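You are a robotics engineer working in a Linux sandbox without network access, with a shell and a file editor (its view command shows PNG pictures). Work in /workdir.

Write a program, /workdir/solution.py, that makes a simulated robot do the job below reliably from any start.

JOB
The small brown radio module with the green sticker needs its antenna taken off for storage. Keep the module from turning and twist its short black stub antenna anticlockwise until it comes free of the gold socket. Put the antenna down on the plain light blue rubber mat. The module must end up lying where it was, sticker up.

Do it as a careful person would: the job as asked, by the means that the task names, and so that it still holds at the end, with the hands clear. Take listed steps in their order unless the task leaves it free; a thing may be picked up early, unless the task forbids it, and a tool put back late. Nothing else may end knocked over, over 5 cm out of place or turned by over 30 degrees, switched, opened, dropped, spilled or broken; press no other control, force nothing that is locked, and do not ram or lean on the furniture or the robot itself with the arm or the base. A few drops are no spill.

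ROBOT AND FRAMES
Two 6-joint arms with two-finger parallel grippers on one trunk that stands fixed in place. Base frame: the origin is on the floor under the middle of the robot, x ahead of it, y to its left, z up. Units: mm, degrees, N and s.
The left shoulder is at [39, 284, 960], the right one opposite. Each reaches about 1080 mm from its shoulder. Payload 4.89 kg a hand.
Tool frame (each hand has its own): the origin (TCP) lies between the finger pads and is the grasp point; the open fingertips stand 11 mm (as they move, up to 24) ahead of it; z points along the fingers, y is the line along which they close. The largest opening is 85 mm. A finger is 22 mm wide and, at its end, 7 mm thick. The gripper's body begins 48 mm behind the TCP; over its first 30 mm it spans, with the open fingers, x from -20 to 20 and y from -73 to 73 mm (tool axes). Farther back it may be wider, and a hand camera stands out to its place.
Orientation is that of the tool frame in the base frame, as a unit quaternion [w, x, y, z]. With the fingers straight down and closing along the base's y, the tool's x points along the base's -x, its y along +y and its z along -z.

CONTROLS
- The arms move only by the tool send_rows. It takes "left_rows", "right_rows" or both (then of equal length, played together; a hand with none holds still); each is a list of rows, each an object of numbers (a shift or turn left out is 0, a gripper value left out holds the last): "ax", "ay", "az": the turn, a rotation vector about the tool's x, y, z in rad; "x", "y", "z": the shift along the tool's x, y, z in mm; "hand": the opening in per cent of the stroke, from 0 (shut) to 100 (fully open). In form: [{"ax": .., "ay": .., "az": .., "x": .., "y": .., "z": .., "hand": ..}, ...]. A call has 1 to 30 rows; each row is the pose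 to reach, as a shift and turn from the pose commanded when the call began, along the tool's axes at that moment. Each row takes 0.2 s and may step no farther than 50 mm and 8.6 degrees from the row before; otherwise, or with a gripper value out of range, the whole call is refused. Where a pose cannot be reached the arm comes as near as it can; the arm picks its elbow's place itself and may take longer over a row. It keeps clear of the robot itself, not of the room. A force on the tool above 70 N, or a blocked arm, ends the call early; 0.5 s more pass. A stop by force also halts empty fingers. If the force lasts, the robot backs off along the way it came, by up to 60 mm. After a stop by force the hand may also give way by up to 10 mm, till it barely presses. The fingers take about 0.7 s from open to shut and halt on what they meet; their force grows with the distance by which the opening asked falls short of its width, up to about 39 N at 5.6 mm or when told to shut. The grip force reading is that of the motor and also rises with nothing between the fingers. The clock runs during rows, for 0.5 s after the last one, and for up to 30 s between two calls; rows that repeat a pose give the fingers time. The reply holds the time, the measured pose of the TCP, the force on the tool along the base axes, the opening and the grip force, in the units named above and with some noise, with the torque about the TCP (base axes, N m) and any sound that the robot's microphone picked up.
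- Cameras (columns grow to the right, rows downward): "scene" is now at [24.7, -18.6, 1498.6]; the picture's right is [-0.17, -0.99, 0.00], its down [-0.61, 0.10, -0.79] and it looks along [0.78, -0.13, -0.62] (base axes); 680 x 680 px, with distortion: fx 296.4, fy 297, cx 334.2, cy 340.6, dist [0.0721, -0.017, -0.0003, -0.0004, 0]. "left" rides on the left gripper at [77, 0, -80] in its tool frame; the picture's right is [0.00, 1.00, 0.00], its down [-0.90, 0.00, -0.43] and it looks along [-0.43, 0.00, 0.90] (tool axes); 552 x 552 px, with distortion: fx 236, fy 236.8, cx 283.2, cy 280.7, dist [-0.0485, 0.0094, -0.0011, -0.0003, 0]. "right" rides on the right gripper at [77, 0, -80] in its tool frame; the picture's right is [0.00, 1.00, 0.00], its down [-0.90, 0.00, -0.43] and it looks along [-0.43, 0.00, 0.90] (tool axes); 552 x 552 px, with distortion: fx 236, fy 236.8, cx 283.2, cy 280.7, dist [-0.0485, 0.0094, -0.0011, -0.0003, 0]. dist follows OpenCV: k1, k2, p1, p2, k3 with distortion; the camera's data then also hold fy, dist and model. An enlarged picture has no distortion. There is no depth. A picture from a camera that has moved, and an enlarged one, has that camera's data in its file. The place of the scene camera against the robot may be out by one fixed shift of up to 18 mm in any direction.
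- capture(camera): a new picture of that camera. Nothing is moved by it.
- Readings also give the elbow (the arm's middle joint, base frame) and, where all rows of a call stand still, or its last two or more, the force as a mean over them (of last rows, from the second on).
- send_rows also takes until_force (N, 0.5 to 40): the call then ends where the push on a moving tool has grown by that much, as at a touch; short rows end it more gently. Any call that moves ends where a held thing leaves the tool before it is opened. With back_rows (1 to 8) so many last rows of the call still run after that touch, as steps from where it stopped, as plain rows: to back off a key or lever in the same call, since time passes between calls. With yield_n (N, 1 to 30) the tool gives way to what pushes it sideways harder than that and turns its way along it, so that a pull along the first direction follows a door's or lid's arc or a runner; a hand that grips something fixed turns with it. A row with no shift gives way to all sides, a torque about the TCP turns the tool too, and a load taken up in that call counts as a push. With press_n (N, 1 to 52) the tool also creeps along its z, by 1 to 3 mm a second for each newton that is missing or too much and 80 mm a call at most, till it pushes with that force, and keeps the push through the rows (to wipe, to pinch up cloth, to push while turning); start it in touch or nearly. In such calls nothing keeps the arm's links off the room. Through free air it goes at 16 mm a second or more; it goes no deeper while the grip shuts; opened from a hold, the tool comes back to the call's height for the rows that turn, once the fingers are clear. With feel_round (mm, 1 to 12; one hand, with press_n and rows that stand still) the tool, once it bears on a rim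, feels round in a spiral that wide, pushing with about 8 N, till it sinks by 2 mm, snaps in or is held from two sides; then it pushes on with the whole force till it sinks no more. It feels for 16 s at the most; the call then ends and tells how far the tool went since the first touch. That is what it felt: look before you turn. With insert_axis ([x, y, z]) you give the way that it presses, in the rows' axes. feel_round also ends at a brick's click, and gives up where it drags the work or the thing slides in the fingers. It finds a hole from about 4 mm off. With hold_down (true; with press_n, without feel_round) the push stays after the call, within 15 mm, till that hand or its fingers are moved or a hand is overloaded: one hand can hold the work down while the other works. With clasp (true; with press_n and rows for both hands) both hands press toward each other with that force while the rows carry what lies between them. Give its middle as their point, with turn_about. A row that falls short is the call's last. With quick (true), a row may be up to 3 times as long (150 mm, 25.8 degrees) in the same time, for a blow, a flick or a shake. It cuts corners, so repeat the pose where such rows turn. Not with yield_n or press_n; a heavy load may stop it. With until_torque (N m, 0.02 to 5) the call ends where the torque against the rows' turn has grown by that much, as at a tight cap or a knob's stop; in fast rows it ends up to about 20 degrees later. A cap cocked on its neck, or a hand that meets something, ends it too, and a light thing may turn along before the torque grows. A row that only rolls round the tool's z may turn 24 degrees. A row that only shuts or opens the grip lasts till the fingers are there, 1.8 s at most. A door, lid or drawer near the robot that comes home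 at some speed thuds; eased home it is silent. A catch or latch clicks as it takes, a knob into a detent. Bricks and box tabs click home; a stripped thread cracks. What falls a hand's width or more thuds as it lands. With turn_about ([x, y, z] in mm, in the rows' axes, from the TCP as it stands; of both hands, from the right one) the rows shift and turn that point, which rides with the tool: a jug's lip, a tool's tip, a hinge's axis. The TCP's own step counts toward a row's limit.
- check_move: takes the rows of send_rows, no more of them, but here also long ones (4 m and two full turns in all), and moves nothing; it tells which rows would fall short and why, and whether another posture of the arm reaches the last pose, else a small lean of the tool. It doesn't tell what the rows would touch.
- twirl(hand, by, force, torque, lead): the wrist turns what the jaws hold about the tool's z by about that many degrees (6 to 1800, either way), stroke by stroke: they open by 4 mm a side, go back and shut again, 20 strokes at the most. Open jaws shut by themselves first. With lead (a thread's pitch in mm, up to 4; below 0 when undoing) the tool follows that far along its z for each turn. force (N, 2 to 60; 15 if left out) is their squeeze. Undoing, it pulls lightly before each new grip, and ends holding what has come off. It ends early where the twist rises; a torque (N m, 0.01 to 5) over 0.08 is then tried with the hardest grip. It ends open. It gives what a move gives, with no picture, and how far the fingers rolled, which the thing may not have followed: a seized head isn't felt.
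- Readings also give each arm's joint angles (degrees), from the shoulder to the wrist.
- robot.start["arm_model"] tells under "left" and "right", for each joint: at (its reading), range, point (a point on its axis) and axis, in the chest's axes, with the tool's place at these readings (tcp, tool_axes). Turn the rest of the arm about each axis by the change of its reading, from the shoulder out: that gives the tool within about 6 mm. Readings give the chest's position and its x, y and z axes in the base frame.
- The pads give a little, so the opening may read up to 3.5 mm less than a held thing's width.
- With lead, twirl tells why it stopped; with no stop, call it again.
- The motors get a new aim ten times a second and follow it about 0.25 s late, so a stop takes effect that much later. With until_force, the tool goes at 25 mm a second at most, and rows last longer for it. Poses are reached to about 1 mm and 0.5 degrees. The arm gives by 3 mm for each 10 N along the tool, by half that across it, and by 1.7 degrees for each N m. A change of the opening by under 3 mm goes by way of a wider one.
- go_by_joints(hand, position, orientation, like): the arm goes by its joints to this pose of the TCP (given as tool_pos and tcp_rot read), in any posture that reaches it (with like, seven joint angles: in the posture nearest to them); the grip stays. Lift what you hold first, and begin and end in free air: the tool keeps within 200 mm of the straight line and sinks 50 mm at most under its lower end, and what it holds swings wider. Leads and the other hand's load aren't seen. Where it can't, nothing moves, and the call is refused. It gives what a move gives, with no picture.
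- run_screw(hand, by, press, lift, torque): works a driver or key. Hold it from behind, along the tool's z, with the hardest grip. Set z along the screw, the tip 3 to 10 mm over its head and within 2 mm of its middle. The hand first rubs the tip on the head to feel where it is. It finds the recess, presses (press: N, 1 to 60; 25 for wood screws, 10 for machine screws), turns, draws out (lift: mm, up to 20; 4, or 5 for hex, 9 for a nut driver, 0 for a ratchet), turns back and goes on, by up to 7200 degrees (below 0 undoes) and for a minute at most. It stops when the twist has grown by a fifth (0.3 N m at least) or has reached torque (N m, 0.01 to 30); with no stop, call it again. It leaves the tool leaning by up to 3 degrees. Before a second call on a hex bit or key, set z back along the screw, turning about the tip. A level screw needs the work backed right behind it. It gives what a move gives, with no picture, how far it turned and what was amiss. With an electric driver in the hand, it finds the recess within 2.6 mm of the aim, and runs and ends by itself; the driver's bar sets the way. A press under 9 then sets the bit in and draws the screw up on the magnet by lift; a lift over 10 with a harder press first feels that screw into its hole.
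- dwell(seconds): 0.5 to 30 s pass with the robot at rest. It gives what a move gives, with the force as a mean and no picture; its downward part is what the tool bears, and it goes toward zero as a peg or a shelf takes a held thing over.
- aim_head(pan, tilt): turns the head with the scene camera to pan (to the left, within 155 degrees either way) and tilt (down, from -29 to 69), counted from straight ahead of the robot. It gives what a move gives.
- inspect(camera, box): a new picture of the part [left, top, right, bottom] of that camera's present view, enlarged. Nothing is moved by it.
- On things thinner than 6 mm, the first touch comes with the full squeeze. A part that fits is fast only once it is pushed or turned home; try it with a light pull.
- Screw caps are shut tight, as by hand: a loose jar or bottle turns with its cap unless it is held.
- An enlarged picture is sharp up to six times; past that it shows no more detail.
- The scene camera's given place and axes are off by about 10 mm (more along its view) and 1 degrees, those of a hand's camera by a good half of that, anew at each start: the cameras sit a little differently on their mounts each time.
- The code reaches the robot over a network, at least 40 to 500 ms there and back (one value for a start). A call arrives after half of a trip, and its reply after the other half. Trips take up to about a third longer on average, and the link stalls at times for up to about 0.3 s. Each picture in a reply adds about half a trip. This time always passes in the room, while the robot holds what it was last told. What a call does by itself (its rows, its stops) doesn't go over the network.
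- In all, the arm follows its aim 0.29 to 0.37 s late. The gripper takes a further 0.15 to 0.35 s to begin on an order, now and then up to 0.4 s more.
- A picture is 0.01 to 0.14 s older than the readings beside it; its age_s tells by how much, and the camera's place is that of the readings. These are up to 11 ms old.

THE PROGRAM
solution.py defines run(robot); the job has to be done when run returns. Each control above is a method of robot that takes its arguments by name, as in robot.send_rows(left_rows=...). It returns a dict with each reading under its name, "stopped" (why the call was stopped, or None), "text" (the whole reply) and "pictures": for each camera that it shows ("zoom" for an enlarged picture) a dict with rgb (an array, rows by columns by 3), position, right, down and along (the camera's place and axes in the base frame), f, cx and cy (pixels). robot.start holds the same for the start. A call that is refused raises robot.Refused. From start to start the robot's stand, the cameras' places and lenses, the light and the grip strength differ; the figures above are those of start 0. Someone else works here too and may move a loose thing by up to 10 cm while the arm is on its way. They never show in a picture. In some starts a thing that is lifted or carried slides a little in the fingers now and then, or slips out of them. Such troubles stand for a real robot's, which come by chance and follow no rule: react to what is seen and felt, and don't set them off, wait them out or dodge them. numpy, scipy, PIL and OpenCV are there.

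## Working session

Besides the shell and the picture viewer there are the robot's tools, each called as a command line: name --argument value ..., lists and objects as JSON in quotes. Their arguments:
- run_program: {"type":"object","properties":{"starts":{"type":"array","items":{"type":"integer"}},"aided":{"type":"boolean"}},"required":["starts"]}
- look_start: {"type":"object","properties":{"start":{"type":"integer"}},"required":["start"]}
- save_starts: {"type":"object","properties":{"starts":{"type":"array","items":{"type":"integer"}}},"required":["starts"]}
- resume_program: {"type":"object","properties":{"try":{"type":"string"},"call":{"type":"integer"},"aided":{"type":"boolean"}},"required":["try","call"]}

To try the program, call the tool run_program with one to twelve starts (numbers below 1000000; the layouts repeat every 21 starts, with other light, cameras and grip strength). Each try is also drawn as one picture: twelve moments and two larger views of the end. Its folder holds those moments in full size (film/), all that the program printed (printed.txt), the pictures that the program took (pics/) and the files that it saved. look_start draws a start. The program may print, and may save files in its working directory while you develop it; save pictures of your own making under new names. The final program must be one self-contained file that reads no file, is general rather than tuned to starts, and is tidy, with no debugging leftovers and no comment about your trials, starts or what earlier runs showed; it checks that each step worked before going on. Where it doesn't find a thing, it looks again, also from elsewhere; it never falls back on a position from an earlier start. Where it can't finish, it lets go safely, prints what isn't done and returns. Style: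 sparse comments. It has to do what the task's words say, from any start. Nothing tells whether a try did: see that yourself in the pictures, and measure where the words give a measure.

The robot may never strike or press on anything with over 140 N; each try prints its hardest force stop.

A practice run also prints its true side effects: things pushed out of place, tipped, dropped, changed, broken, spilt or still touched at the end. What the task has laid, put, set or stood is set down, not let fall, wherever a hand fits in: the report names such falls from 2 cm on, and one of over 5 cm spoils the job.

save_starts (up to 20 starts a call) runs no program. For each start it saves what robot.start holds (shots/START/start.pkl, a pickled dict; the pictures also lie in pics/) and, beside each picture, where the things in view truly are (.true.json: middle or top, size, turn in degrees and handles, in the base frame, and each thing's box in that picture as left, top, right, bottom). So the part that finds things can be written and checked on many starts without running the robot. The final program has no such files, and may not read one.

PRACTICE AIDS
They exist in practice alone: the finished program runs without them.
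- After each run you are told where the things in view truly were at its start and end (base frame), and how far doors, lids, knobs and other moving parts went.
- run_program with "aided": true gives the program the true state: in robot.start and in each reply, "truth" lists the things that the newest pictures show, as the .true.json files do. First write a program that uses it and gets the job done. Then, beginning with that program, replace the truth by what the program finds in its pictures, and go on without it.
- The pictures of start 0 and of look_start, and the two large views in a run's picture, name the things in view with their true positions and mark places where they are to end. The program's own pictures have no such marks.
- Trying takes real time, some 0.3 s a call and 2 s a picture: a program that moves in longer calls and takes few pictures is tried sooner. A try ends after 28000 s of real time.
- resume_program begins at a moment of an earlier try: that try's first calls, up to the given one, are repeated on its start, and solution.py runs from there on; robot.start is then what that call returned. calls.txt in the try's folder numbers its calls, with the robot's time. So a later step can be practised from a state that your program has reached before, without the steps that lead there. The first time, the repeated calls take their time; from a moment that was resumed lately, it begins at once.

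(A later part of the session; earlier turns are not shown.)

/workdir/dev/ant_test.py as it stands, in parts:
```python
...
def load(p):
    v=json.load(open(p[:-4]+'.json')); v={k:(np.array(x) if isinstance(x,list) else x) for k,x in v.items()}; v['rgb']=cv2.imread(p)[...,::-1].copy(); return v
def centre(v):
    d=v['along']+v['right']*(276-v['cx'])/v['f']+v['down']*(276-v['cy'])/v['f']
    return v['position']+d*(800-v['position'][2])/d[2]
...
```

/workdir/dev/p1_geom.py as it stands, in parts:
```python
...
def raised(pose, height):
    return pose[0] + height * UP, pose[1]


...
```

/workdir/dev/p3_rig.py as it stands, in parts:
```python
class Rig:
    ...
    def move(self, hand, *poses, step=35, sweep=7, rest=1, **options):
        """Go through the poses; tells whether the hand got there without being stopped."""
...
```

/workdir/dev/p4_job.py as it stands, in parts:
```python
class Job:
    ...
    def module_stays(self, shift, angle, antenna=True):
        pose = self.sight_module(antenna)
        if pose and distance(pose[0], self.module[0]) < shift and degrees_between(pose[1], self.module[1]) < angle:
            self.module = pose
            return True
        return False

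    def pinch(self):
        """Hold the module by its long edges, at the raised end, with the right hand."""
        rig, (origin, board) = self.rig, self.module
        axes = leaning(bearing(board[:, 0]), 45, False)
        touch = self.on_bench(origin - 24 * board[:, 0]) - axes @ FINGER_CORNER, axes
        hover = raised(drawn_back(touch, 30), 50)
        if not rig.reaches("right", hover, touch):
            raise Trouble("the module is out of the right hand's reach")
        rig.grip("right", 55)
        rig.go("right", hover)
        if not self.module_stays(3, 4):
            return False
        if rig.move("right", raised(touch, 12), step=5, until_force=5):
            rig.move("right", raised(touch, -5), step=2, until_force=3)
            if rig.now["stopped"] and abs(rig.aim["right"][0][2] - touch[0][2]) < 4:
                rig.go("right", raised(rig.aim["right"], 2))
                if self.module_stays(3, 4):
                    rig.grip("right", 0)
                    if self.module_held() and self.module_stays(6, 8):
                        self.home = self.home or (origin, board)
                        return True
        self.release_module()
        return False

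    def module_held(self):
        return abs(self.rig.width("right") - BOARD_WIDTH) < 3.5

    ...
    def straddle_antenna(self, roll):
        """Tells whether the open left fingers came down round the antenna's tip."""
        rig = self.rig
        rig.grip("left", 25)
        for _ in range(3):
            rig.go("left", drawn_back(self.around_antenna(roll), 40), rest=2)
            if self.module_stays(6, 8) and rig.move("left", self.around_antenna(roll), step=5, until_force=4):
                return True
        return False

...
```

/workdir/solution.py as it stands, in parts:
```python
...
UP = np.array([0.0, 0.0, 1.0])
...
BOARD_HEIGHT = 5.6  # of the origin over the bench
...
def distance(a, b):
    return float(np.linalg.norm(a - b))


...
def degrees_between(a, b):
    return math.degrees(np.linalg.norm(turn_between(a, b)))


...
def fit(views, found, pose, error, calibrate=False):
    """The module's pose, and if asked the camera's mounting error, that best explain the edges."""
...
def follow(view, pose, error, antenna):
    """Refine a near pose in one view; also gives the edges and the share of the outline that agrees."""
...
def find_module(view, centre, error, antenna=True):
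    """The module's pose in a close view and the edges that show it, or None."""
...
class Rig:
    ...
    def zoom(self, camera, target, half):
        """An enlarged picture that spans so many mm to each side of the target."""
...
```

View /tmp/ends.png

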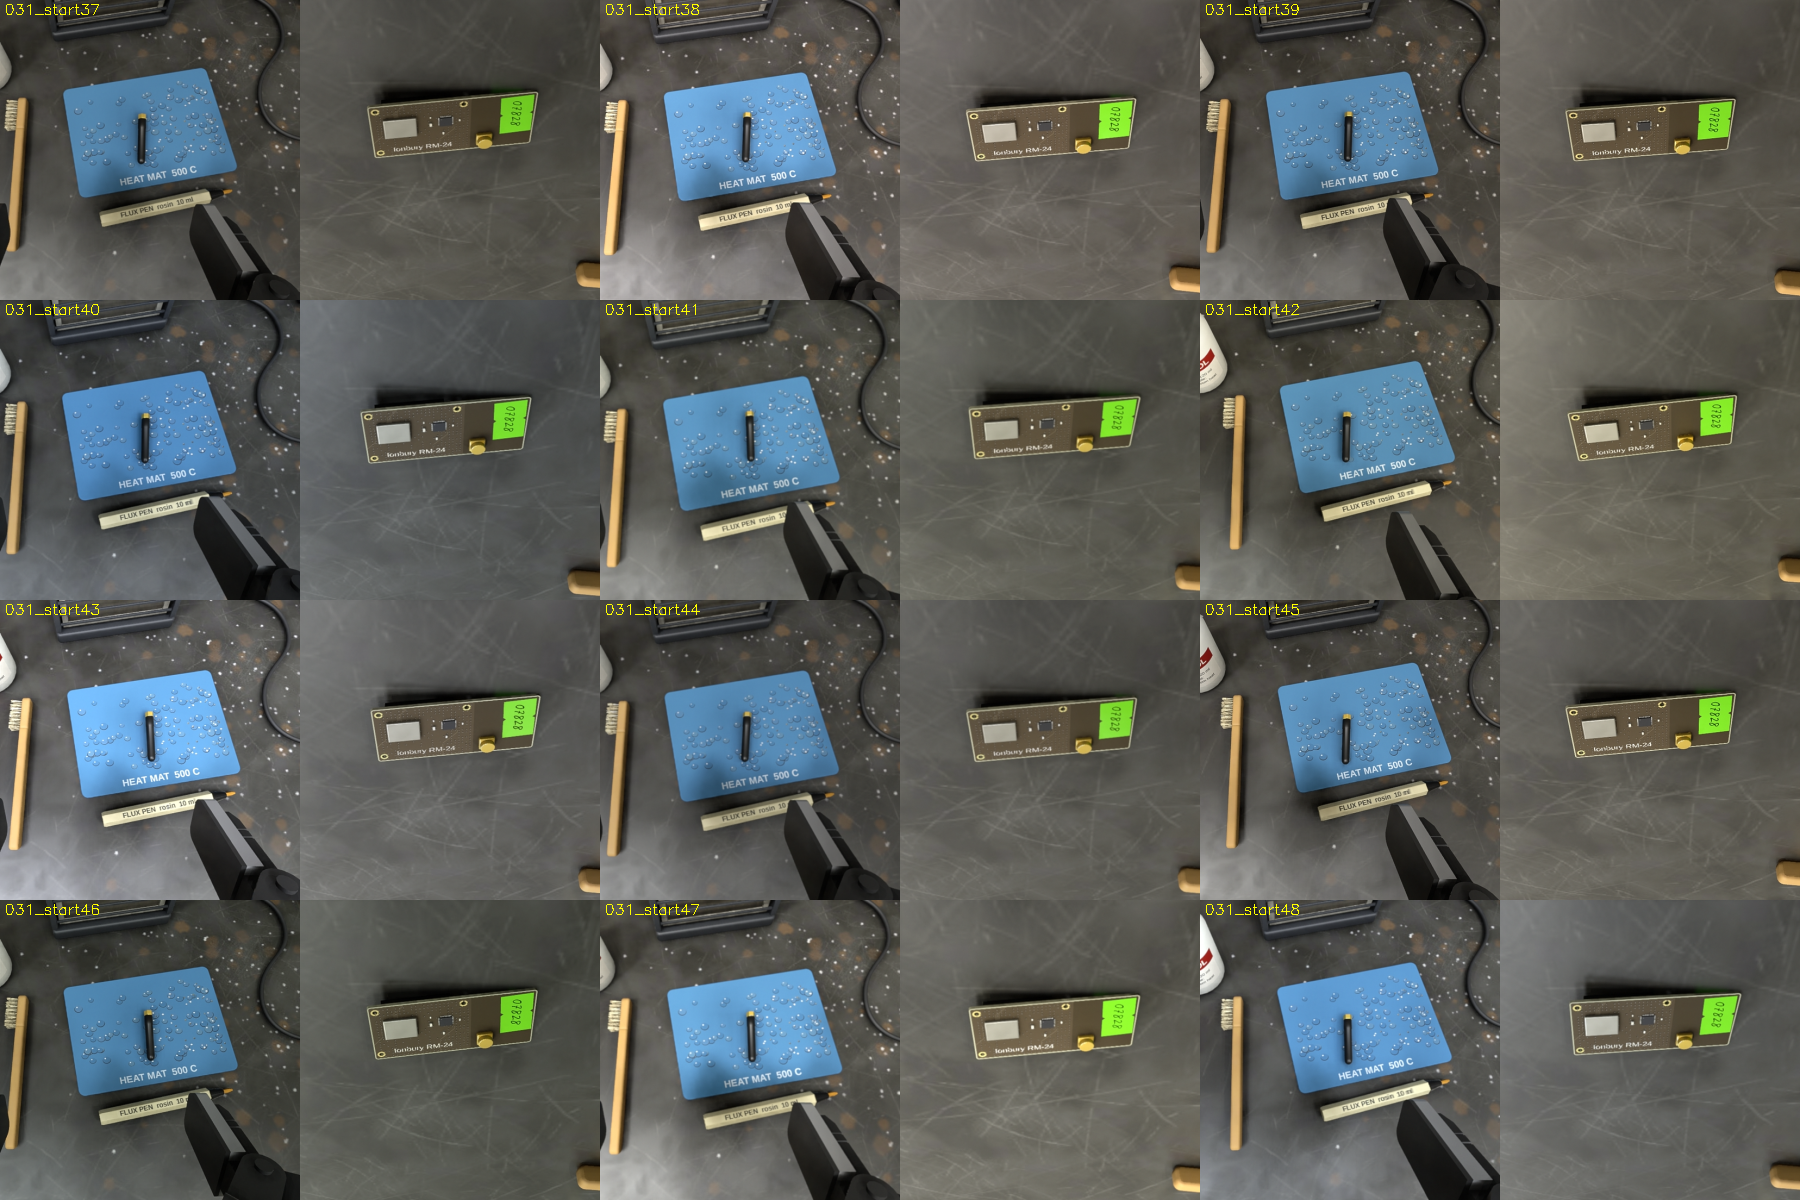

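View /workdir/runs/031_start41/film.png

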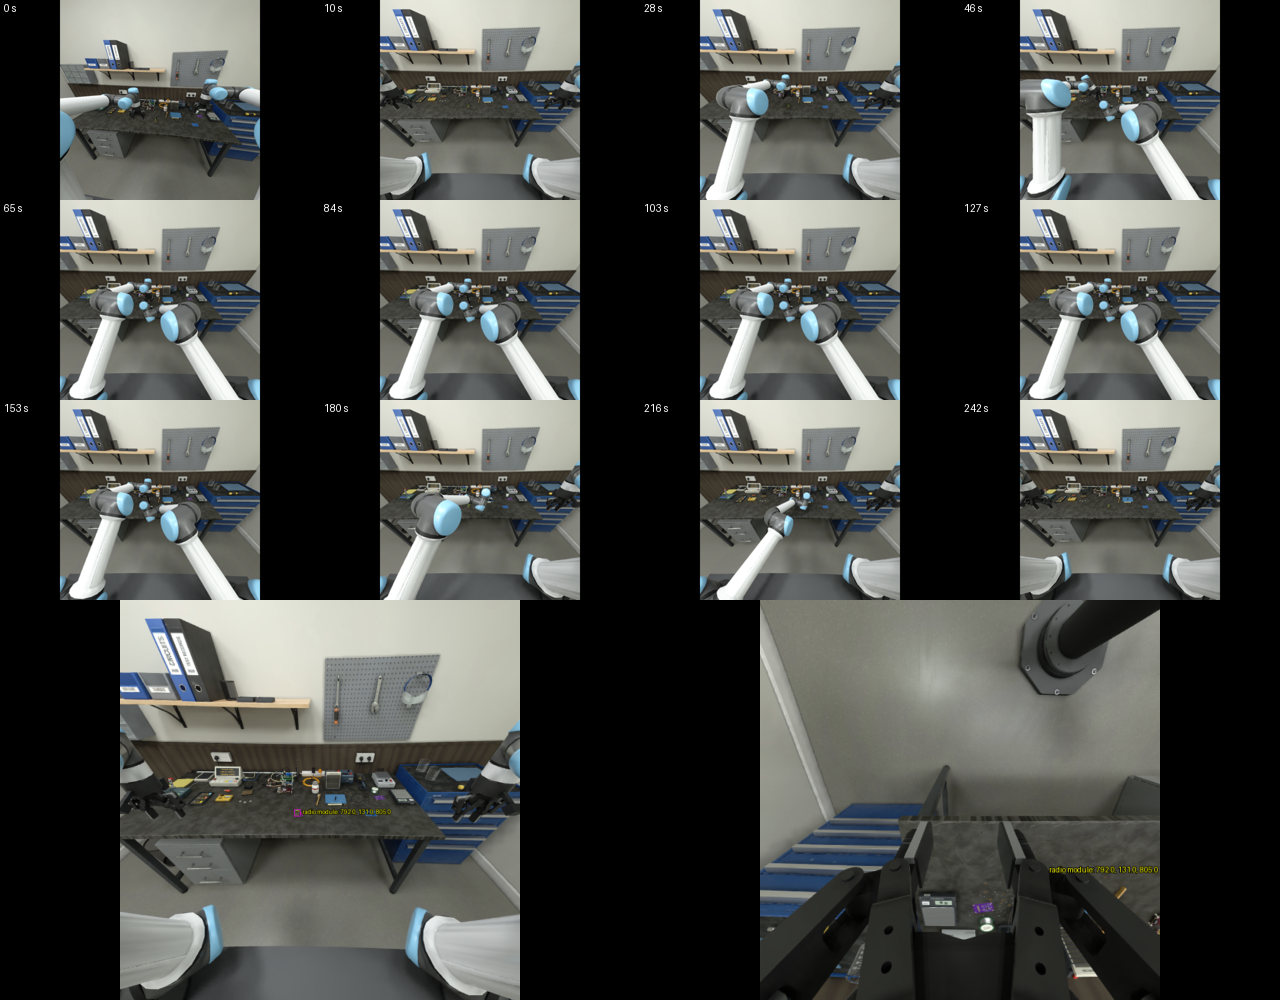

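```bash
cd /workdir && for s in 37 38 39 40 41 42 43 44 45 46 47 48; do echo $s $(ls runs/031_start$s/pics/*.png | xargs -n1 basename | tr '\n' ' ' | sed 's/.png//g'); done
python3 - <<'E'
import glob,cv2,numpy as np
rows=[]
for s in (41,48):
    z=sorted(glob.glob(f'runs/031_start{s}/pics/*.png'))
    z=[p for p in z if int(p.split('/')[-1][:3])>44][:6]
    ims=[]
    for p in z:
        im=cv2.resize(cv2.imread(p),(330,330),interpolation=cv2.INTER_AREA)
        cv2.putText(im,f'{s} '+p.split('/')[-1],(4,14),0,0.5,(0,255,255),1); ims.append(im)
    while len(ims)<6: ims.append(ims[0]*0)
    rows.append(np.hstack(ims))
cv2.imwrite('/tmp/a.png',np.vstack(rows))
E
```

```text
37 000_left 000_right 000_scene 007_scene 008_zoom 010_scene 011_zoom 016_zoom 020_zoom 023_zoom 027_zoom 032_zoom 037_zoom 039_zoom 044_zoom 113_left 124_zoom 129_zoom 130_left 134_zoom
38 000_left 000_right 000_scene 007_scene 008_zoom 010_scene 011_zoom 016_zoom 020_zoom 023_zoom 027_zoom 034_zoom 039_zoom 042_zoom 048_zoom 118_left 129_zoom 132_zoom 133_left 138_zoom
39 000_left 000_right 000_scene 007_scene 008_zoom 010_scene 011_zoom 015_zoom 018_zoom 022_zoom 026_zoom 032_zoom 037_zoom 040_zoom 046_zoom 113_left 125_zoom 128_zoom 129_left 134_zoom
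40 000_left 000_right 000_scene 005_scene 006_zoom 008_scene 009_zoom 012_zoom 016_zoom 020_zoom 023_zoom 029_zoom 034_zoom 036_zoom 041_zoom 113_left 124_zoom 127_zoom 128_left 132_zoom
41 000_left 000_right 000_scene 006_scene 007_zoom 009_scene 010_zoom 015_zoom 019_zoom 022_zoom 026_zoom 033_zoom 038_zoom 041_zoom 046_zoom 116_zoom 120_zoom 135_left 147_zoom 151_zoom 152_left 156_zoom
42 000_left 000_right 000_scene 007_scene 008_zoom 010_scene 011_zoom 016_zoom 019_zoom 023_zoom 026_zoom 033_zoom 038_zoom 040_zoom 047_zoom 115_left 127_zoom 132_zoom 133_left 137_zoom
43 000_left 000_right 000_scene 006_scene 007_zoom 009_scene 010_zoom 015_zoom 018_zoom 022_zoom 025_zoom 032_zoom 037_zoom 039_zoom 045_zoom 120_left 131_zoom 134_zoom 135_left 139_zoom
44 000_left 000_right 000_scene 007_scene 008_zoom 010_scene 011_zoom 016_zoom 019_zoom 023_zoom 026_zoom 033_zoom 038_zoom 041_zoom 047_zoom 116_left 127_zoom 130_zoom 131_left 135_zoom
45 000_left 000_right 000_scene 007_scene 008_zoom 010_scene 011_zoom 016_zoom 020_zoom 023_zoom 027_zoom 034_zoom 039_zoom 042_zoom 048_zoom 119_left 131_zoom 135_zoom 136_left 140_zoom
46 000_left 000_right 000_scene 007_scene 008_zoom 010_scene 011_zoom 016_zoom 019_zoom 023_zoom 027_zoom 033_zoom 038_zoom 041_zoom 047_zoom 114_left 125_zoom 130_zoom 131_left 135_zoom
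47 000_left 000_right 000_scene 005_scene 006_zoom 008_scene 009_zoom 012_zoom 016_zoom 020_zoom 023_zoom 029_zoom 034_zoom 036_zoom 041_zoom 110_left 121_zoom 126_zoom 127_left 131_zoom
48 000_left 000_right 000_scene 006_scene 007_zoom 009_scene 010_zoom 015_zoom 019_zoom 022_zoom 026_zoom 033_zoom 038_zoom 040_zoom 047_zoom 129_left 141_zoom 144_zoom 145_left 150_zoom
```

View /tmp/a.png

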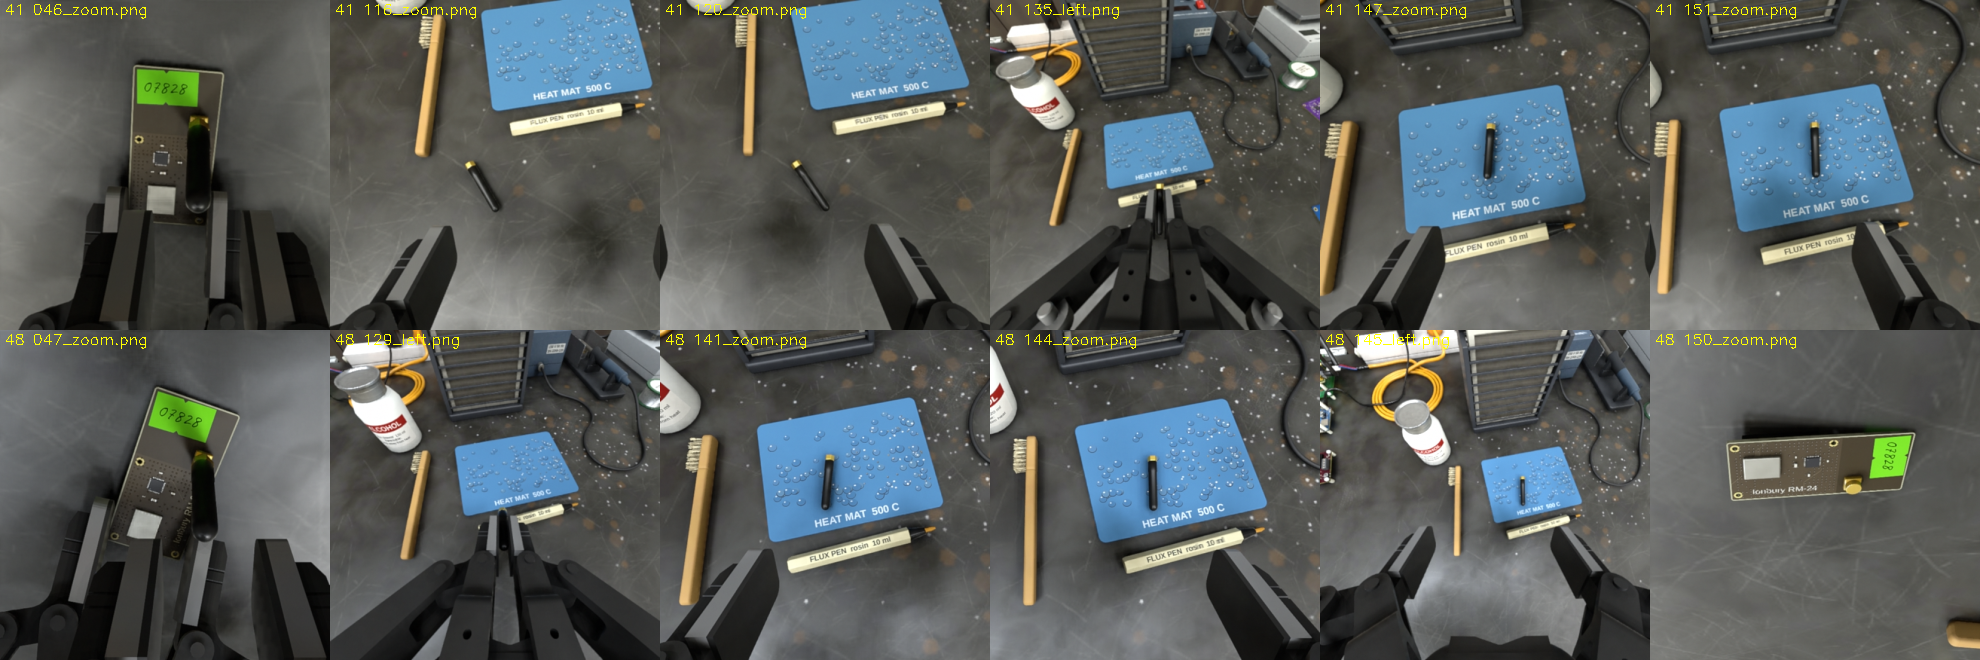

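```bash
cd /workdir && cat dev/pairs.py; for s in 31 33; do echo == $s; ls runs/030_start$s/pics/*.png | xargs -n1 basename | tr '\n' ' ' | sed 's/.png//g'; echo; sed -n 20,75p runs/030_start$s/calls.txt | tr '\n' ';'; echo; done; cat runs/030_start33/pics/047_zoom.json
```

```text
import sys,os; sys.path.insert(0,'/workdir/dev')
from ant_test import *
def calib(d):
    if os.path.exists(d+'/cal.npy'): return np.load(d+'/cal.npy')
    vs=[load(p) for p in sorted(glob.glob(d+'/pics/*zoom.png'))[:12]]
    vs=[v for v in vs if v['rgb'].shape[0]==552 and v['f']>620][:4]
    seen=[find_module(v,centre(v)+6*UP,np.zeros(6)) for v in vs]
    _,e=fit(vs,[s[1] for s in seen],seen[-1][0],np.zeros(6),True); np.save(d+'/cal.npy',e); return e
def views(a):
    e=calib(a[0].split('/pics')[0]); vs=[remounted(load(p),e) for p in a]
    return vs,sum(centre(v) for v in vs)/2
def pair(a):
    vs,c=views(a)
    INFO.clear(); r=find_antenna(vs,c,160)
    return ' '.join(map(str,(a[0].replace('runs/020_start','').replace('/pics','').replace('_zoom.png',''),c[:2].round(),r and (r[0].round(),round(bearing(r[1]))),max(INFO+[-9])))).replace('array','')
def pairs(d):
    z=[p for p in sorted(glob.glob(d+'/pics/*zoom.png'))[10:] if json.load(open(p[:-4]+'.json'))['f']<620]
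    return list(zip(z[0::2],z[1::2]))
if __name__=='__main__':
    from multiprocessing import Pool
    for d in sys.argv[1:]: calib(d)
    ps=[p for d in sys.argv[1:] for p in pairs(d)[:8]]
    print(' | '.join(Pool(2).map(pair,ps)))
== 31
000_left 000_right 000_scene 006_scene 007_zoom 009_scene 010_zoom 015_zoom 019_zoom 022_zoom 026_zoom 033_zoom 045_zoom 049_zoom 053_zoom 056_zoom 060_zoom 067_zoom 079_zoom 083_zoom 086_zoom 090_zoom 093_zoom 099_zoom 105_zoom 107_zoom 113_zoom 189_left 200_zoom 205_zoom 206_left 210_zoom 
20 29.9 s check_move;21 33.7 s send_rows;22 34.1 s inspect;23 34.8 s check_move;24 37.1 s send_rows;25 42.7 s send_rows;26 44.1 s send_rows;27 44.5 s inspect;28 48.5 s send_rows;29 51.5 s send_rows;30 53.1 s send_rows;31 55.3 s send_rows;32 60.4 s send_rows;33 61.8 s send_rows;34 62.2 s check_move;35 65.2 s send_rows;36 65.7 s inspect;37 66.3 s check_move;38 69.3 s send_rows;39 69.8 s inspect;40 70.5 s check_move;41 74.3 s send_rows;42 74.7 s inspect;43 75.4 s check_move;44 79.2 s send_rows;45 79.7 s inspect;46 80.5 s check_move;47 84.3 s send_rows;48 84.6 s inspect;49 85.3 s check_move;50 86.9 s send_rows;51 92.5 s send_rows;52 93.9 s send_rows;53 94.4 s inspect;54 98.4 s send_rows;55 101.4 s send_rows;56 103.1 s send_rows;57 105.3 s send_rows;58 110.3 s send_rows;59 111.7 s send_rows;60 112.1 s check_move;61 115.0 s send_rows;62 115.4 s inspect;63 116.1 s check_move;64 119.2 s send_rows;65 119.7 s inspect;66 120.4 s check_move;67 124.2 s send_rows;68 124.6 s inspect;69 125.4 s check_move;70 129.2 s send_rows;71 129.6 s inspect;72 130.3 s check_move;73 134.3 s send_rows;74 134.7 s inspect;75 135.6 s check_move;
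== 33
000_left 000_right 000_scene 007_scene 008_zoom 010_scene 011_zoom 016_zoom 020_zoom 023_zoom 027_zoom 034_zoom 039_zoom 042_zoom 047_zoom 049_zoom 051_zoom 065_zoom 068_zoom 075_scene 076_zoom 081_zoom 085_zoom 088_zoom 092_zoom 098_zoom 103_zoom 105_zoom 110_zoom 175_left 187_zoom 191_zoom 192_left 196_zoom 
20 30.7 s inspect;21 31.5 s check_move;22 35.3 s send_rows;23 35.7 s inspect;24 36.5 s check_move;25 38.7 s send_rows;26 43.9 s send_rows;27 45.2 s send_rows;28 45.6 s inspect;29 49.6 s send_rows;30 52.2 s send_rows;31 53.6 s send_rows;32 54.0 s inspect;33 56.3 s send_rows;34 56.6 s inspect;35 57.3 s check_move;36 59.6 s send_rows;37 63.6 s send_rows;38 64.0 s inspect;39 66.0 s send_rows;40 66.4 s inspect;41 68.4 s send_rows;42 68.8 s inspect;43 70.8 s send_rows;44 73.4 s send_rows;45 75.3 s send_rows;46 77.5 s send_rows;47 82.1 s send_rows;48 83.4 s send_rows;49 86.2 s send_rows;50 86.6 s check_move;51 89.8 s send_rows;52 90.1 s inspect;53 90.7 s check_move;54 92.7 s send_rows;55 93.1 s inspect;56 99.2 s send_rows;57 102.0 s send_rows;58 103.3 s send_rows;59 104.6 s aim_head;60 105.1 s capture;61 105.6 s inspect;62 106.2 s check_move;63 111.1 s send_rows;64 112.7 s send_rows;65 113.0 s inspect;66 113.9 s check_move;67 117.7 s send_rows;68 118.1 s inspect;69 118.8 s check_move;70 122.6 s send_rows;71 123.0 s inspect;72 123.7 s check_move;73 127.8 s send_rows;74 128.2 s inspect;75 128.9 s check_move;
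{"position": [894.8, 79.2, 967.0], "right": [0.1371, -0.9905, 0.0075], "down": [-0.862, -0.1156, 0.4935], "along": [-0.4879, -0.0741, -0.8697], "f": 881.2, "cx": 303.2, "cy": 206.0, "age_s": 0.038}
```

```bash
cd /workdir && cat dev/ant_test.py | head -40; cat dev/debug_tail.py; cat dev/build.sh
```

```text
import sys,pickle,json,time,glob,re
src=''.join(open('/workdir/dev/'+f).read() for f in ('p1_geom.py','p2_vision.py','p2b_vision.py'))
src=src.replace("        if scores.max() > best[0]:","        INFO.append(round(float(scores.max()),2))\n        if scores.max() > best[0]:")
INFO=[]
exec(src)
np.set_printoptions(precision=2,suppress=True)
def load(p):
    v=json.load(open(p[:-4]+'.json')); v={k:(np.array(x) if isinstance(x,list) else x) for k,x in v.items()}; v['rgb']=cv2.imread(p)[...,::-1].copy(); return v
def centre(v):
    d=v['along']+v['right']*(276-v['cx'])/v['f']+v['down']*(276-v['cy'])/v['f']
    return v['position']+d*(800-v['position'][2])/d[2]
def one(p):
    v=load(p)
    if v['rgb'].shape[0]!=552 or v['f']>620: return None
    t=time.time(); INFO.clear(); r=find_antenna([v],centre(v),160)
    return ' '.join(map(str,(p.replace('runs/','').replace('/pics','').replace('_zoom.png',''),r is not None and (r[0].round(),round(bearing(r[1])),round(math.degrees(math.asin(r[1][2])))),INFO,round(time.time()-t,1))))
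if __name__=='__main__':
  from multiprocessing import Pool
  ps=[p for d in sys.argv[1:] for p in sorted(glob.glob(d+'/pics/*zoom.png'))]
  for l in Pool(4).map(one,ps):
    if l: print(l.replace('array',''))


_run = run
def run(robot):
    import traceback, time
    np.set_printoptions(precision=1, suppress=True, linewidth=200)
    def wrap(cls, name, show):
        f = getattr(cls, name)
        def g(self, *a, **k):
            r = f(self, *a, **k)
            show(self, name, a, r)
            return r
        setattr(cls, name, g)
    def brief(s, n, a, r):
        print(f"{s.rig.now['time']:.0f}s", n, r if isinstance(r, (bool, str)) else f'{r[0].round()} {bearing(r[1]):.0f} {r[1][2]:.2f}' if isinstance(r, tuple) else '', end='; ')
    for n in ('survey_anew', 'pinch', 'set_down', 'search_antenna', 'lay_aside'):
        wrap(Job, n, brief)
    wrap(Job, 'choose_grasp', lambda s, n, a, r: print('grasp', r[0], a[2], round(bearing(r[1][1][:, 2])), round(float(r[1][1][2, 2]), 2), end='; '))
    ca = Job.comes_away
    def ca2(s, pose, rest):
        f0 = s.rig.force('left') - rest; r = ca(s, pose, rest)
        print(round((s.rig.force('left') - rest) @ pose[1][:, 2], 1), end=' ')
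        return r
    Job.comes_away = ca2
    mv = Rig.move
    def mv2(s, hand, *p, **k):
        r = mv(s, hand, *p, **k)
        if not r and 'as much as was asked' not in str(s.now['stopped']): print('<stop', hand, s.pose(hand)[0], str(s.now['stopped']).split(':')[-1][:60].replace('the force on the tool changed by as much as was asked','F'), 'w', s.width(hand), end='> ')
        return r
    Rig.move = mv2
    sm = Job.sight_module
    def sm2(s, antenna=True):
        r = sm(s, antenna)
        if not r or distance(r[0], s.module[0]) > 2.5: print('(', None if not r else r[0]-s.module[0], end=') ')
        return r
    Job.sight_module = sm2
    _run(robot)
#!/bin/sh
cd /workdir
cat dev/p1_geom.py dev/p2_vision.py dev/p2b_vision.py dev/p3_rig.py dev/p4_job.py "$@" > solution.py
python3 -m pyflakes solution.py 2>/dev/null; python3 -c "import ast;ast.parse(open('solution.py').read())"
```

```bash
cd /workdir && cp solution.py dev/solution_b0be07.py && cat > dev/replay.py <<'E'
import sys; sys.path.insert(0,'/workdir/dev')
from ant_test import *
def survey(ps):
    vs=[load(p) for p in ps]
    seen=[find_module(v,centre(v)+6*UP,np.zeros(6)) for v in vs]
    return fit(vs,[s[1] for s in seen],seen[-1][0],np.zeros(6),True)
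def check(p,mod,e):
    v=load(p)
    pose,_,share=follow(v,mod,e,True)
    how='follow'
    if share<=0.5:
        s=find_module(v,mod[0],e); how='find'
        pose=s and s[0]
    return pose,share,how
def one(d):
    z=sorted(glob.glob(d+'/pics/*zoom.png'))
    mod,e=survey(z[2:6])
    out=f"{d[-2:]} mod {mod[0]} bench {mod[0][2]-BOARD_HEIGHT:.1f} |"
    for p in z[6:int(sys.argv[1])]:
        pose,share,how=check(p,mod,e)
        out+=f" {p.split('/')[-1][:3]} {share:.2f} {how} "+(f"{distance(pose[0],mod[0]):.1f}mm {degrees_between(pose[1],mod[1]):.1f}deg;" if pose else 'None;')
        if pose: mod=pose
    return out
if __name__=='__main__':
    from multiprocessing import Pool
    print('\n'.join(Pool(4).map(one,sys.argv[2:])))
E
python3 dev/replay.py 10 $(ls -d runs/030_start* runs/031_start* | grep -v start31); python3 dev/replay.py 7 runs/030_start31; python3 dev/replay.py 12 runs/030_start33
```

```text
25 mod [740.41 178.61 804.01] bench 798.4 | 030 0.94 follow 0.4mm 0.1deg; 035 0.78 follow 0.5mm 0.1deg; 037 0.71 follow 1.2mm 1.6deg; 043 0.89 follow 2.1mm 0.3deg;
26 mod [790.19 128.49 805.03] bench 799.4 | 033 0.96 follow 0.2mm 0.1deg; 038 0.81 follow 0.1mm 0.0deg; 040 0.80 follow 1.5mm 2.0deg; 047 0.83 follow 1.4mm 0.3deg;
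27 mod [790.93  79.45 803.66] bench 798.1 | 032 0.97 follow 0.4mm 0.2deg; 037 0.80 follow 0.2mm 0.0deg; 039 0.77 follow 2.1mm 3.5deg; 046 0.78 follow 1.9mm 0.5deg;
28 mod [740.21 179.47 804.68] bench 799.1 | 031 0.93 follow 0.1mm 0.2deg; 036 0.78 follow 0.1mm 0.0deg; 038 0.67 follow 1.0mm 1.1deg; 043 0.84 follow 0.7mm 0.4deg;
29 mod [791.71 129.64 805.27] bench 799.7 | 032 0.97 follow 0.3mm 0.4deg; 037 0.80 follow 0.0mm 0.0deg; 040 0.75 follow 1.8mm 1.2deg; 046 0.71 follow 1.6mm 0.7deg;
30 mod [791.6   79.88 803.7 ] bench 798.1 | 032 0.97 follow 0.4mm 0.1deg; 037 0.80 follow 0.1mm 0.0deg; 040 0.72 follow 1.4mm 2.0deg; 045 0.87 follow 1.7mm 0.5deg;
32 mod [789.98 130.37 805.66] bench 800.1 | 031 0.92 follow 0.8mm 0.7deg; 036 0.74 follow 0.2mm 0.0deg; 039 0.68 follow 0.9mm 0.9deg; 044 0.82 follow 1.7mm 1.1deg;
33 mod [790.58  79.19 804.03] bench 798.4 | 034 0.95 follow 0.8mm 0.3deg; 039 0.81 follow 1.0mm 0.3deg; 042 0.77 follow 5.1mm 3.7deg; 047 0.30 find 6.4mm 1.7deg;
34 mod [741.49 179.6  804.23] bench 798.6 | 030 0.92 follow 0.1mm 0.0deg; 035 0.76 follow 0.1mm 0.1deg; 037 0.67 follow 1.0mm 0.4deg; 043 0.74 follow 1.6mm 0.3deg;
35 mod [790.49 128.97 805.07] bench 799.5 | 033 0.94 follow 0.1mm 0.2deg; 038 0.75 follow 1.3mm 0.3deg; 041 0.70 follow 1.0mm 2.7deg; 046 0.82 follow 1.4mm 0.5deg;
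36 mod [790.72 131.06 805.29] bench 799.7 | 033 0.91 follow 0.5mm 0.4deg; 038 0.74 follow 0.2mm 0.0deg; 040 0.67 follow 1.0mm 1.3deg; 045 0.82 follow 1.2mm 0.7deg;
37 mod [789.85 128.91 805.49] bench 799.9 | 032 0.94 follow 0.2mm 0.3deg; 037 0.77 follow 0.3mm 0.1deg; 039 0.74 follow 1.4mm 2.0deg; 044 0.84 follow 1.0mm 0.4deg;
38 mod [791.45 128.82 804.24] bench 798.6 | 034 0.94 follow 0.1mm 0.1deg; 039 0.78 follow 0.4mm 0.1deg; 042 0.74 follow 1.8mm 2.7deg; 048 0.88 follow 2.0mm 0.7deg;
39 mod [791.77 130.21 804.6 ] bench 799.0 | 032 0.97 follow 0.2mm 0.1deg; 037 0.77 follow 0.6mm 0.1deg; 040 0.69 follow 0.9mm 0.1deg; 046 0.86 follow 1.6mm 0.4deg;
40 mod [791.64 128.78 804.26] bench 798.7 | 029 0.91 follow 0.1mm 0.2deg; 034 0.76 follow 0.2mm 0.1deg; 036 0.67 follow 1.2mm 1.1deg; 041 0.83 follow 1.3mm 0.4deg;
41 mod [791.27 130.63 803.63] bench 798.0 | 033 0.91 follow 0.3mm 0.3deg; 038 0.76 follow 0.3mm 0.0deg; 041 0.68 follow 1.0mm 2.9deg; 046 0.88 follow 1.4mm 0.6deg;
42 mod [790.97  80.48 805.04] bench 799.4 | 033 0.94 follow 0.1mm 0.1deg; 038 0.78 follow 0.3mm 0.1deg; 040 0.73 follow 1.4mm 2.2deg; 047 0.92 follow 1.4mm 0.3deg;
43 mod [740.56 181.21 804.07] bench 798.5 | 032 0.95 follow 0.9mm 0.5deg; 037 0.77 follow 0.1mm 0.0deg; 039 0.71 follow 1.0mm 0.5deg; 045 0.75 follow 1.9mm 0.6deg;
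44 mod [791.59 130.45 804.91] bench 799.3 | 033 0.92 follow 0.2mm 0.1deg; 038 0.74 follow 0.1mm 0.0deg; 041 0.66 follow 1.1mm 0.3deg; 047 0.87 follow 1.6mm 0.5deg;
45 mod [790.52  79.03 805.07] bench 799.5 | 034 0.96 follow 0.4mm 0.3deg; 039 0.79 follow 0.1mm 0.0deg; 042 0.73 follow 1.9mm 1.6deg; 048 0.84 follow 2.2mm 0.7deg;
46 mod [739.27 179.45 803.28] bench 797.7 | 033 0.96 follow 0.3mm 0.1deg; 038 0.84 follow 0.1mm 0.0deg; 041 0.78 follow 2.6mm 2.3deg; 047 0.86 follow 2.8mm 0.6deg;
47 mod [790.52 130.79 802.67] bench 797.1 | 029 0.93 follow 0.2mm 0.4deg; 034 0.76 follow 0.2mm 0.1deg; 036 0.70 follow 0.8mm 1.4deg; 041 0.83 follow 1.8mm 1.0deg;
48 mod [791.43  79.95 804.04] bench 798.4 | 033 0.91 follow 0.1mm 0.2deg; 038 0.77 follow 0.1mm 0.1deg; 040 0.69 follow 1.9mm 6.7deg; 047 0.82 follow 0.7mm 0.4deg;
31 mod [741.67 179.7  805.32] bench 799.7 | 033 0.96 follow 0.2mm 0.2deg;
33 mod [790.58  79.19 804.03] bench 798.4 | 034 0.95 follow 0.8mm 0.3deg; 039 0.81 follow 1.0mm 0.3deg; 042 0.77 follow 5.1mm 3.7deg; 047 0.30 find 6.4mm 1.7deg; 049 0.85 follow 0.0mm 0.0deg; 051 0.85 follow 0.0mm 0.0deg;
```

```bash
cd /workdir && cat > solution.py <<'E'
def run(robot):
    s = robot.start
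    print({k: v for k, v in s.items() if k in ("time", "stopped", "right_tool_pos", "right_tcp_rot", "right_wrist_force", "right_width")})
    print(s["text"][:700])
E
```

```text
(no output)
```

resume_program --try "runs/030_start31" --call 29

```text
start 31: the program ran to its end; ended at 52 s after 0 calls; force stops 0; side effects: none; picture: runs/032_start31/film.png
truly, at the start (base frame, mm): radio module middle [741.0, 180.0, 805.0], turned 0.0 degrees; stub antenna middle [757.0, 171.0, 832.0], turned 0.0 degrees; blue repair board middle [740.0, -300.0, 801.0], turned -90.0 degrees; flux pen middle [826.0, -86.0, 806.0], turned -88.0 degrees; blue heat mat middle [900.0, -85.0, 801.0], turned -90.0 degrees; coin cell marked C middle [865.0, 528.0, 802.0], turned 30.0 degrees; coin cell marked B middle [853.0, 564.0, 802.0], turned 30.0 degrees; flux brush middle [881.0, 46.0, 806.0], turned -10.0 degrees; coin cell marked A middle [865.0, 600.0, 802.0], turned 30.0 degrees; mini USB plug middle [996.0, 374.0, 811.0], turned -178.0 degrees; dark red radio development board middle [998.0, 304.0, 808.0], turned 2.0 degrees; soldering iron cord middle [957.0, -253.0, 807.0]
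truly, at the end (base frame, mm): radio module middle [741.0, 180.0, 805.0], turned 0.0 degrees; stub antenna middle [757.0, 171.0, 832.0], turned 0.0 degrees; flux brush middle [881.0, 46.0, 806.0], turned -10.0 degrees; flux pen middle [826.0, -86.0, 806.0], turned -88.0 degrees; dark red radio development board middle [998.0, 304.0, 808.0], turned 2.0 degrees; alcohol dispenser middle [990.0, 65.0, 842.0], turned -90.0 degrees; mini USB plug middle [996.0, 374.0, 811.0], turned -178.0 degrees; coin cell marked C middle [865.0, 528.0, 802.0], turned 30.0 degrees; blue heat mat middle [900.0, -85.0, 801.0], turned -90.0 degrees; coin cell marked B middle [853.0, 564.0, 802.0], turned 30.0 degrees; red computer serial wire middle [1074.0, 345.0, 806.0]; white computer serial wire middle [1076.0, 345.0, 806.0]; yellow computer serial wire middle [1077.0, 345.0, 807.0]; black USB lead middle [1047.0, 455.0, 818.0]; coin cell marked A middle [865.0, 600.0, 802.0], turned 30.0 degrees; blue computer board middle [1103.0, 299.0, 815.0], turned 1.0 degrees
{'stopped': None, 'time': 51.5, 'right_tool_pos': [710.8, 179.6, 823.1], 'right_tcp_rot': [0.383, 0.002, 0.924, -0.001], 'right_wrist_force': [0.6, 0.8, 2.4], 'right_width': 47.2}
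time: 51.5
left_tool_pos: [741.3, 266.8, 935.9]
left_tcp_rot: [0.147, 0.691, 0.692, -0.149]
left_wrist_force: [-0.2, 0.4, -0.3]
left_wrist_torque: [0.03, 0.01, 0.01]
left_width: 85.2
left_finger_force: 0.2
left_joint angles: [-6.7, 30.4, 0.0, 84.3, 111.5, 66.1, -97.3]
left_elbow: [276.5, 436.6, 1325.9]
right_tool_pos: [710.8, 179.6, 823.1]
right_tcp_rot: [0.383, 0.002, 0.924, -0.001]
right_wrist_force: [0.6, 0.8, 2.4]
right_wrist_torque: [-0.01, 0.0, 0.01]
right_width: 47.2
right_finger_force: 0.0
right_joint angles: [41.4, 59.7, 0.0, 68.1, 164.7, 118.0, 32.1]
right_elbow: [330.2, -170.9, 1174.1]
right joints allow a turn about the tool's z of: [140.0, -200.0]
chest position: [-0.0, -0.0, 95
```

resume_program --try "runs/030_start31" --call 28

```text
start 31: the program ran to its end; ended at 49 s after 0 calls; force stops 0; side effects: none; picture: runs/033_start31/film.png
truly, at the start (base frame, mm): radio module middle [741.0, 180.0, 805.0], turned 0.0 degrees; stub antenna middle [757.0, 171.0, 832.0], turned 0.0 degrees; blue repair board middle [740.0, -300.0, 801.0], turned -90.0 degrees; flux pen middle [826.0, -86.0, 806.0], turned -88.0 degrees; blue heat mat middle [900.0, -85.0, 801.0], turned -90.0 degrees; coin cell marked C middle [865.0, 528.0, 802.0], turned 30.0 degrees; coin cell marked B middle [853.0, 564.0, 802.0], turned 30.0 degrees; flux brush middle [881.0, 46.0, 806.0], turned -10.0 degrees; coin cell marked A middle [865.0, 600.0, 802.0], turned 30.0 degrees; mini USB plug middle [996.0, 374.0, 811.0], turned -178.0 degrees; dark red radio development board middle [998.0, 304.0, 808.0], turned 2.0 degrees; soldering iron cord middle [957.0, -253.0, 807.0]
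truly, at the end (base frame, mm): radio module middle [741.0, 180.0, 805.0], turned 0.0 degrees; stub antenna middle [757.0, 171.0, 832.0], turned 0.0 degrees; flux brush middle [881.0, 46.0, 806.0], turned -10.0 degrees; flux pen middle [826.0, -86.0, 806.0], turned -88.0 degrees; dark red radio development board middle [998.0, 304.0, 808.0], turned 2.0 degrees; alcohol dispenser middle [990.0, 65.0, 842.0], turned -90.0 degrees; mini USB plug middle [996.0, 374.0, 811.0], turned -178.0 degrees; coin cell marked C middle [865.0, 528.0, 802.0], turned 30.0 degrees; blue heat mat middle [900.0, -85.0, 801.0], turned -90.0 degrees; coin cell marked B middle [853.0, 564.0, 802.0], turned 30.0 degrees; red computer serial wire middle [1074.0, 345.0, 806.0]; white computer serial wire middle [1076.0, 345.0, 806.0]; yellow computer serial wire middle [1077.0, 345.0, 807.0]; black USB lead middle [1047.0, 455.0, 818.0]; coin cell marked A middle [865.0, 600.0, 802.0], turned 30.0 degrees; blue computer board middle [1103.0, 299.0, 815.0], turned 1.0 degrees
{'stopped': None, 'time': 48.5, 'right_tool_pos': [711.9, 179.0, 839.5], 'right_tcp_rot': [0.383, 0.001, 0.924, -0.001], 'right_wrist_force': [0.4, 1.0, 0.4], 'right_width': 47.2}
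time: 48.5
left_tool_pos: [741.4, 266.8, 935.8]
left_tcp_rot: [0.147, 0.691, 0.692, -0.149]
left_wrist_force: [-0.2, 0.4, -0.3]
left_wrist_torque: [0.03, 0.01, 0.01]
left_width: 85.2
left_finger_force: 0.2
left_joint angles: [-6.7, 30.4, 0.0, 84.3, 111.5, 66.1, -97.3]
left_elbow: [276.5, 436.6, 1325.9]
right_tool_pos: [711.9, 179.0, 839.5]
right_tcp_rot: [0.383, 0.001, 0.924, -0.001]
right_wrist_force: [0.4, 1.0, 0.4]
right_wrist_torque: [-0.03, 0.02, 0.01]
right_width: 47.2
right_finger_force: 0.0
right_joint angles: [41.3, 58.3, 0.0, 68.1, 163.3, 118.0, 32.0]
right_elbow: [326.2, -174.9, 1183.1]
right joints allow a turn about the tool's z of: [140.0, -200.0]
chest position: [-0.0, -0.0, 9
```

resume_program --try "runs/030_start31" --call 26

```text
start 31: the program ran to its end; ended at 44 s after 0 calls; force stops 0; side effects: none; picture: runs/034_start31/film.png
truly, at the start (base frame, mm): radio module middle [741.0, 180.0, 805.0], turned 0.0 degrees; stub antenna middle [757.0, 171.0, 832.0], turned 0.0 degrees; blue repair board middle [740.0, -300.0, 801.0], turned -90.0 degrees; flux pen middle [826.0, -86.0, 806.0], turned -88.0 degrees; blue heat mat middle [900.0, -85.0, 801.0], turned -90.0 degrees; coin cell marked C middle [865.0, 528.0, 802.0], turned 30.0 degrees; coin cell marked B middle [853.0, 564.0, 802.0], turned 30.0 degrees; flux brush middle [881.0, 46.0, 806.0], turned -10.0 degrees; coin cell marked A middle [865.0, 600.0, 802.0], turned 30.0 degrees; mini USB plug middle [996.0, 374.0, 811.0], turned -178.0 degrees; dark red radio development board middle [998.0, 304.0, 808.0], turned 2.0 degrees; soldering iron cord middle [957.0, -253.0, 807.0]
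truly, at the end (base frame, mm): radio module middle [741.0, 180.0, 805.0], turned 0.0 degrees; stub antenna middle [757.0, 171.0, 832.0], turned 0.0 degrees; flux brush middle [881.0, 46.0, 806.0], turned -10.0 degrees; dark red radio development board middle [998.0, 304.0, 808.0], turned 2.0 degrees; mini USB plug middle [996.0, 374.0, 811.0], turned -178.0 degrees; flux pen middle [826.0, -86.0, 806.0], turned -88.0 degrees; coin cell marked C middle [865.0, 528.0, 802.0], turned 30.0 degrees; alcohol dispenser middle [990.0, 65.0, 842.0], turned -90.0 degrees; coin cell marked B middle [853.0, 564.0, 802.0], turned 30.0 degrees; blue heat mat middle [900.0, -85.0, 801.0], turned -90.0 degrees; red computer serial wire middle [1074.0, 345.0, 806.0]; white computer serial wire middle [1076.0, 345.0, 806.0]; yellow computer serial wire middle [1077.0, 345.0, 807.0]; black USB lead middle [1047.0, 455.0, 818.0]; coin cell marked A middle [865.0, 600.0, 802.0], turned 30.0 degrees; blue computer board middle [1103.0, 299.0, 815.0], turned 1.0 degrees
{'stopped': None, 'time': 44.1, 'right_tool_pos': [689.4, 180.7, 896.4], 'right_tcp_rot': [0.383, 0.002, 0.924, -0.002], 'right_wrist_force': [0.4, 1.0, 0.4], 'right_width': 47.2}
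time: 44.1
left_tool_pos: [741.4, 266.8, 935.8]
left_tcp_rot: [0.147, 0.691, 0.692, -0.149]
left_wrist_force: [-0.2, 0.4, -0.3]
left_wrist_torque: [0.03, 0.01, 0.01]
left_width: 85.2
left_finger_force: 0.2
left_joint angles: [-6.7, 30.4, 0.0, 84.3, 111.5, 66.1, -97.3]
left_elbow: [276.5, 436.6, 1325.9]
right_tool_pos: [689.4, 180.7, 896.4]
right_tcp_rot: [0.383, 0.002, 0.924, -0.002]
right_wrist_force: [0.4, 1.0, 0.4]
right_wrist_torque: [-0.03, 0.02, 0.01]
right_width: 47.2
right_finger_force: 0.0
right_joint angles: [42.5, 52.0, 0.0, 71.0, 159.3, 118.7, 33.1]
right_elbow: [301.2, -187.9, 1222.1]
right joints allow a turn about the tool's z of: [140.0, -200.0]
chest position: [-0.0, -0.0, 9
```

resume_program --try "runs/030_start31" --call 25

```text
start 31: the program ran to its end; ended at 43 s after 0 calls; force stops 0; side effects: none; picture: runs/035_start31/film.png
truly, at the start (base frame, mm): radio module middle [741.0, 180.0, 805.0], turned 0.0 degrees; stub antenna middle [757.0, 171.0, 832.0], turned 0.0 degrees; blue repair board middle [740.0, -300.0, 801.0], turned -90.0 degrees; flux pen middle [826.0, -86.0, 806.0], turned -88.0 degrees; blue heat mat middle [900.0, -85.0, 801.0], turned -90.0 degrees; coin cell marked C middle [865.0, 528.0, 802.0], turned 30.0 degrees; coin cell marked B middle [853.0, 564.0, 802.0], turned 30.0 degrees; flux brush middle [881.0, 46.0, 806.0], turned -10.0 degrees; coin cell marked A middle [865.0, 600.0, 802.0], turned 30.0 degrees; mini USB plug middle [996.0, 374.0, 811.0], turned -178.0 degrees; dark red radio development board middle [998.0, 304.0, 808.0], turned 2.0 degrees; soldering iron cord middle [957.0, -253.0, 807.0]
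truly, at the end (base frame, mm): radio module middle [741.0, 180.0, 805.0], turned 0.0 degrees; stub antenna middle [757.0, 171.0, 832.0], turned 0.0 degrees; flux brush middle [881.0, 46.0, 806.0], turned -10.0 degrees; dark red radio development board middle [998.0, 304.0, 808.0], turned 2.0 degrees; flux pen middle [826.0, -86.0, 806.0], turned -88.0 degrees; mini USB plug middle [996.0, 374.0, 811.0], turned -178.0 degrees; coin cell marked C middle [865.0, 528.0, 802.0], turned 30.0 degrees; alcohol dispenser middle [990.0, 65.0, 842.0], turned -90.0 degrees; coin cell marked B middle [853.0, 564.0, 802.0], turned 30.0 degrees; blue heat mat middle [900.0, -85.0, 801.0], turned -90.0 degrees; red computer serial wire middle [1074.0, 345.0, 806.0]; white computer serial wire middle [1076.0, 345.0, 806.0]; yellow computer serial wire middle [1077.0, 345.0, 807.0]; black USB lead middle [1047.0, 455.0, 818.0]; coin cell marked A middle [865.0, 600.0, 802.0], turned 30.0 degrees; blue computer board middle [1103.0, 299.0, 815.0], turned 1.0 degrees
{'stopped': None, 'time': 42.7, 'right_tool_pos': [690.2, 179.1, 891.2], 'right_tcp_rot': [0.383, 0.006, 0.924, -0.004], 'right_wrist_force': [0.4, 0.9, 0.4], 'right_width': 47.2}
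time: 42.7
left_tool_pos: [741.3, 266.8, 935.9]
left_tcp_rot: [0.147, 0.691, 0.692, -0.149]
left_wrist_force: [-0.2, 0.3, -0.3]
left_wrist_torque: [0.04, 0.01, 0.01]
left_width: 85.2
left_finger_force: 0.2
left_joint angles: [-6.7, 30.4, 0.0, 84.3, 111.5, 66.1, -97.3]
left_elbow: [276.5, 436.6, 1325.9]
right_tool_pos: [690.2, 179.1, 891.2]
right_tcp_rot: [0.383, 0.006, 0.924, -0.004]
right_wrist_force: [0.4, 0.9, 0.4]
right_wrist_torque: [-0.02, 0.02, 0.02]
right_width: 47.2
right_finger_force: 0.0
right_joint angles: [42.5, 52.4, 0.0, 71.0, 159.4, 119.0, 33.6]
right_elbow: [303.2, -185.9, 1219.1]
right joints allow a turn about the tool's z of: [140.0, -200.0]
chest position: [-0.0, -0.0, 9
```

```bash
cd /workdir && dev/build.sh && md5sum solution.py dev/solution_b0be07.py && python3 - <<'E'
p='dev/p4_job.py'
s=open(p).read()
def sub(a,b):
    global s
    assert s.count(a)==1,(a,s.count(a))
    s=s.replace(a,b)
sub('rig.move("right", raised(touch, -5), step=2, until_force=3)','rig.move("right", raised(touch, -12), step=2, until_force=3)')
sub('if self.module_held() and self.module_stays(6, 8):','if self.module_held() and self.module_stays(10, 12):')
sub('if self.module_stays(6, 8) and rig.move("left"','if self.module_stays(12, 12) and rig.move("left"')
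open(p,'w').write(s)
E
dev/build.sh && diff dev/solution_b0be07.py solution.py; md5sum solution.py; awk 'length>120' solution.py | wc -l
```

```text
b0be07dea94eefae5d92a1ea59c77430  solution.py
b0be07dea94eefae5d92a1ea59c77430  dev/solution_b0be07.py
597c597
<             rig.move("right", raised(touch, -5), step=2, until_force=3)
---
>             rig.move("right", raised(touch, -12), step=2, until_force=3)
602c602
<                     if self.module_held() and self.module_stays(6, 8):
---
>                     if self.module_held() and self.module_stays(10, 12):
646c646
<             if self.module_stays(6, 8) and rig.move("left", self.around_antenna(roll), step=5, until_force=4):
---
>             if self.module_stays(12, 12) and rig.move("left", self.around_antenna(roll), step=5, until_force=4):
d229b78e22b2af56cd0ec48b58f07b06  solution.py
0
```

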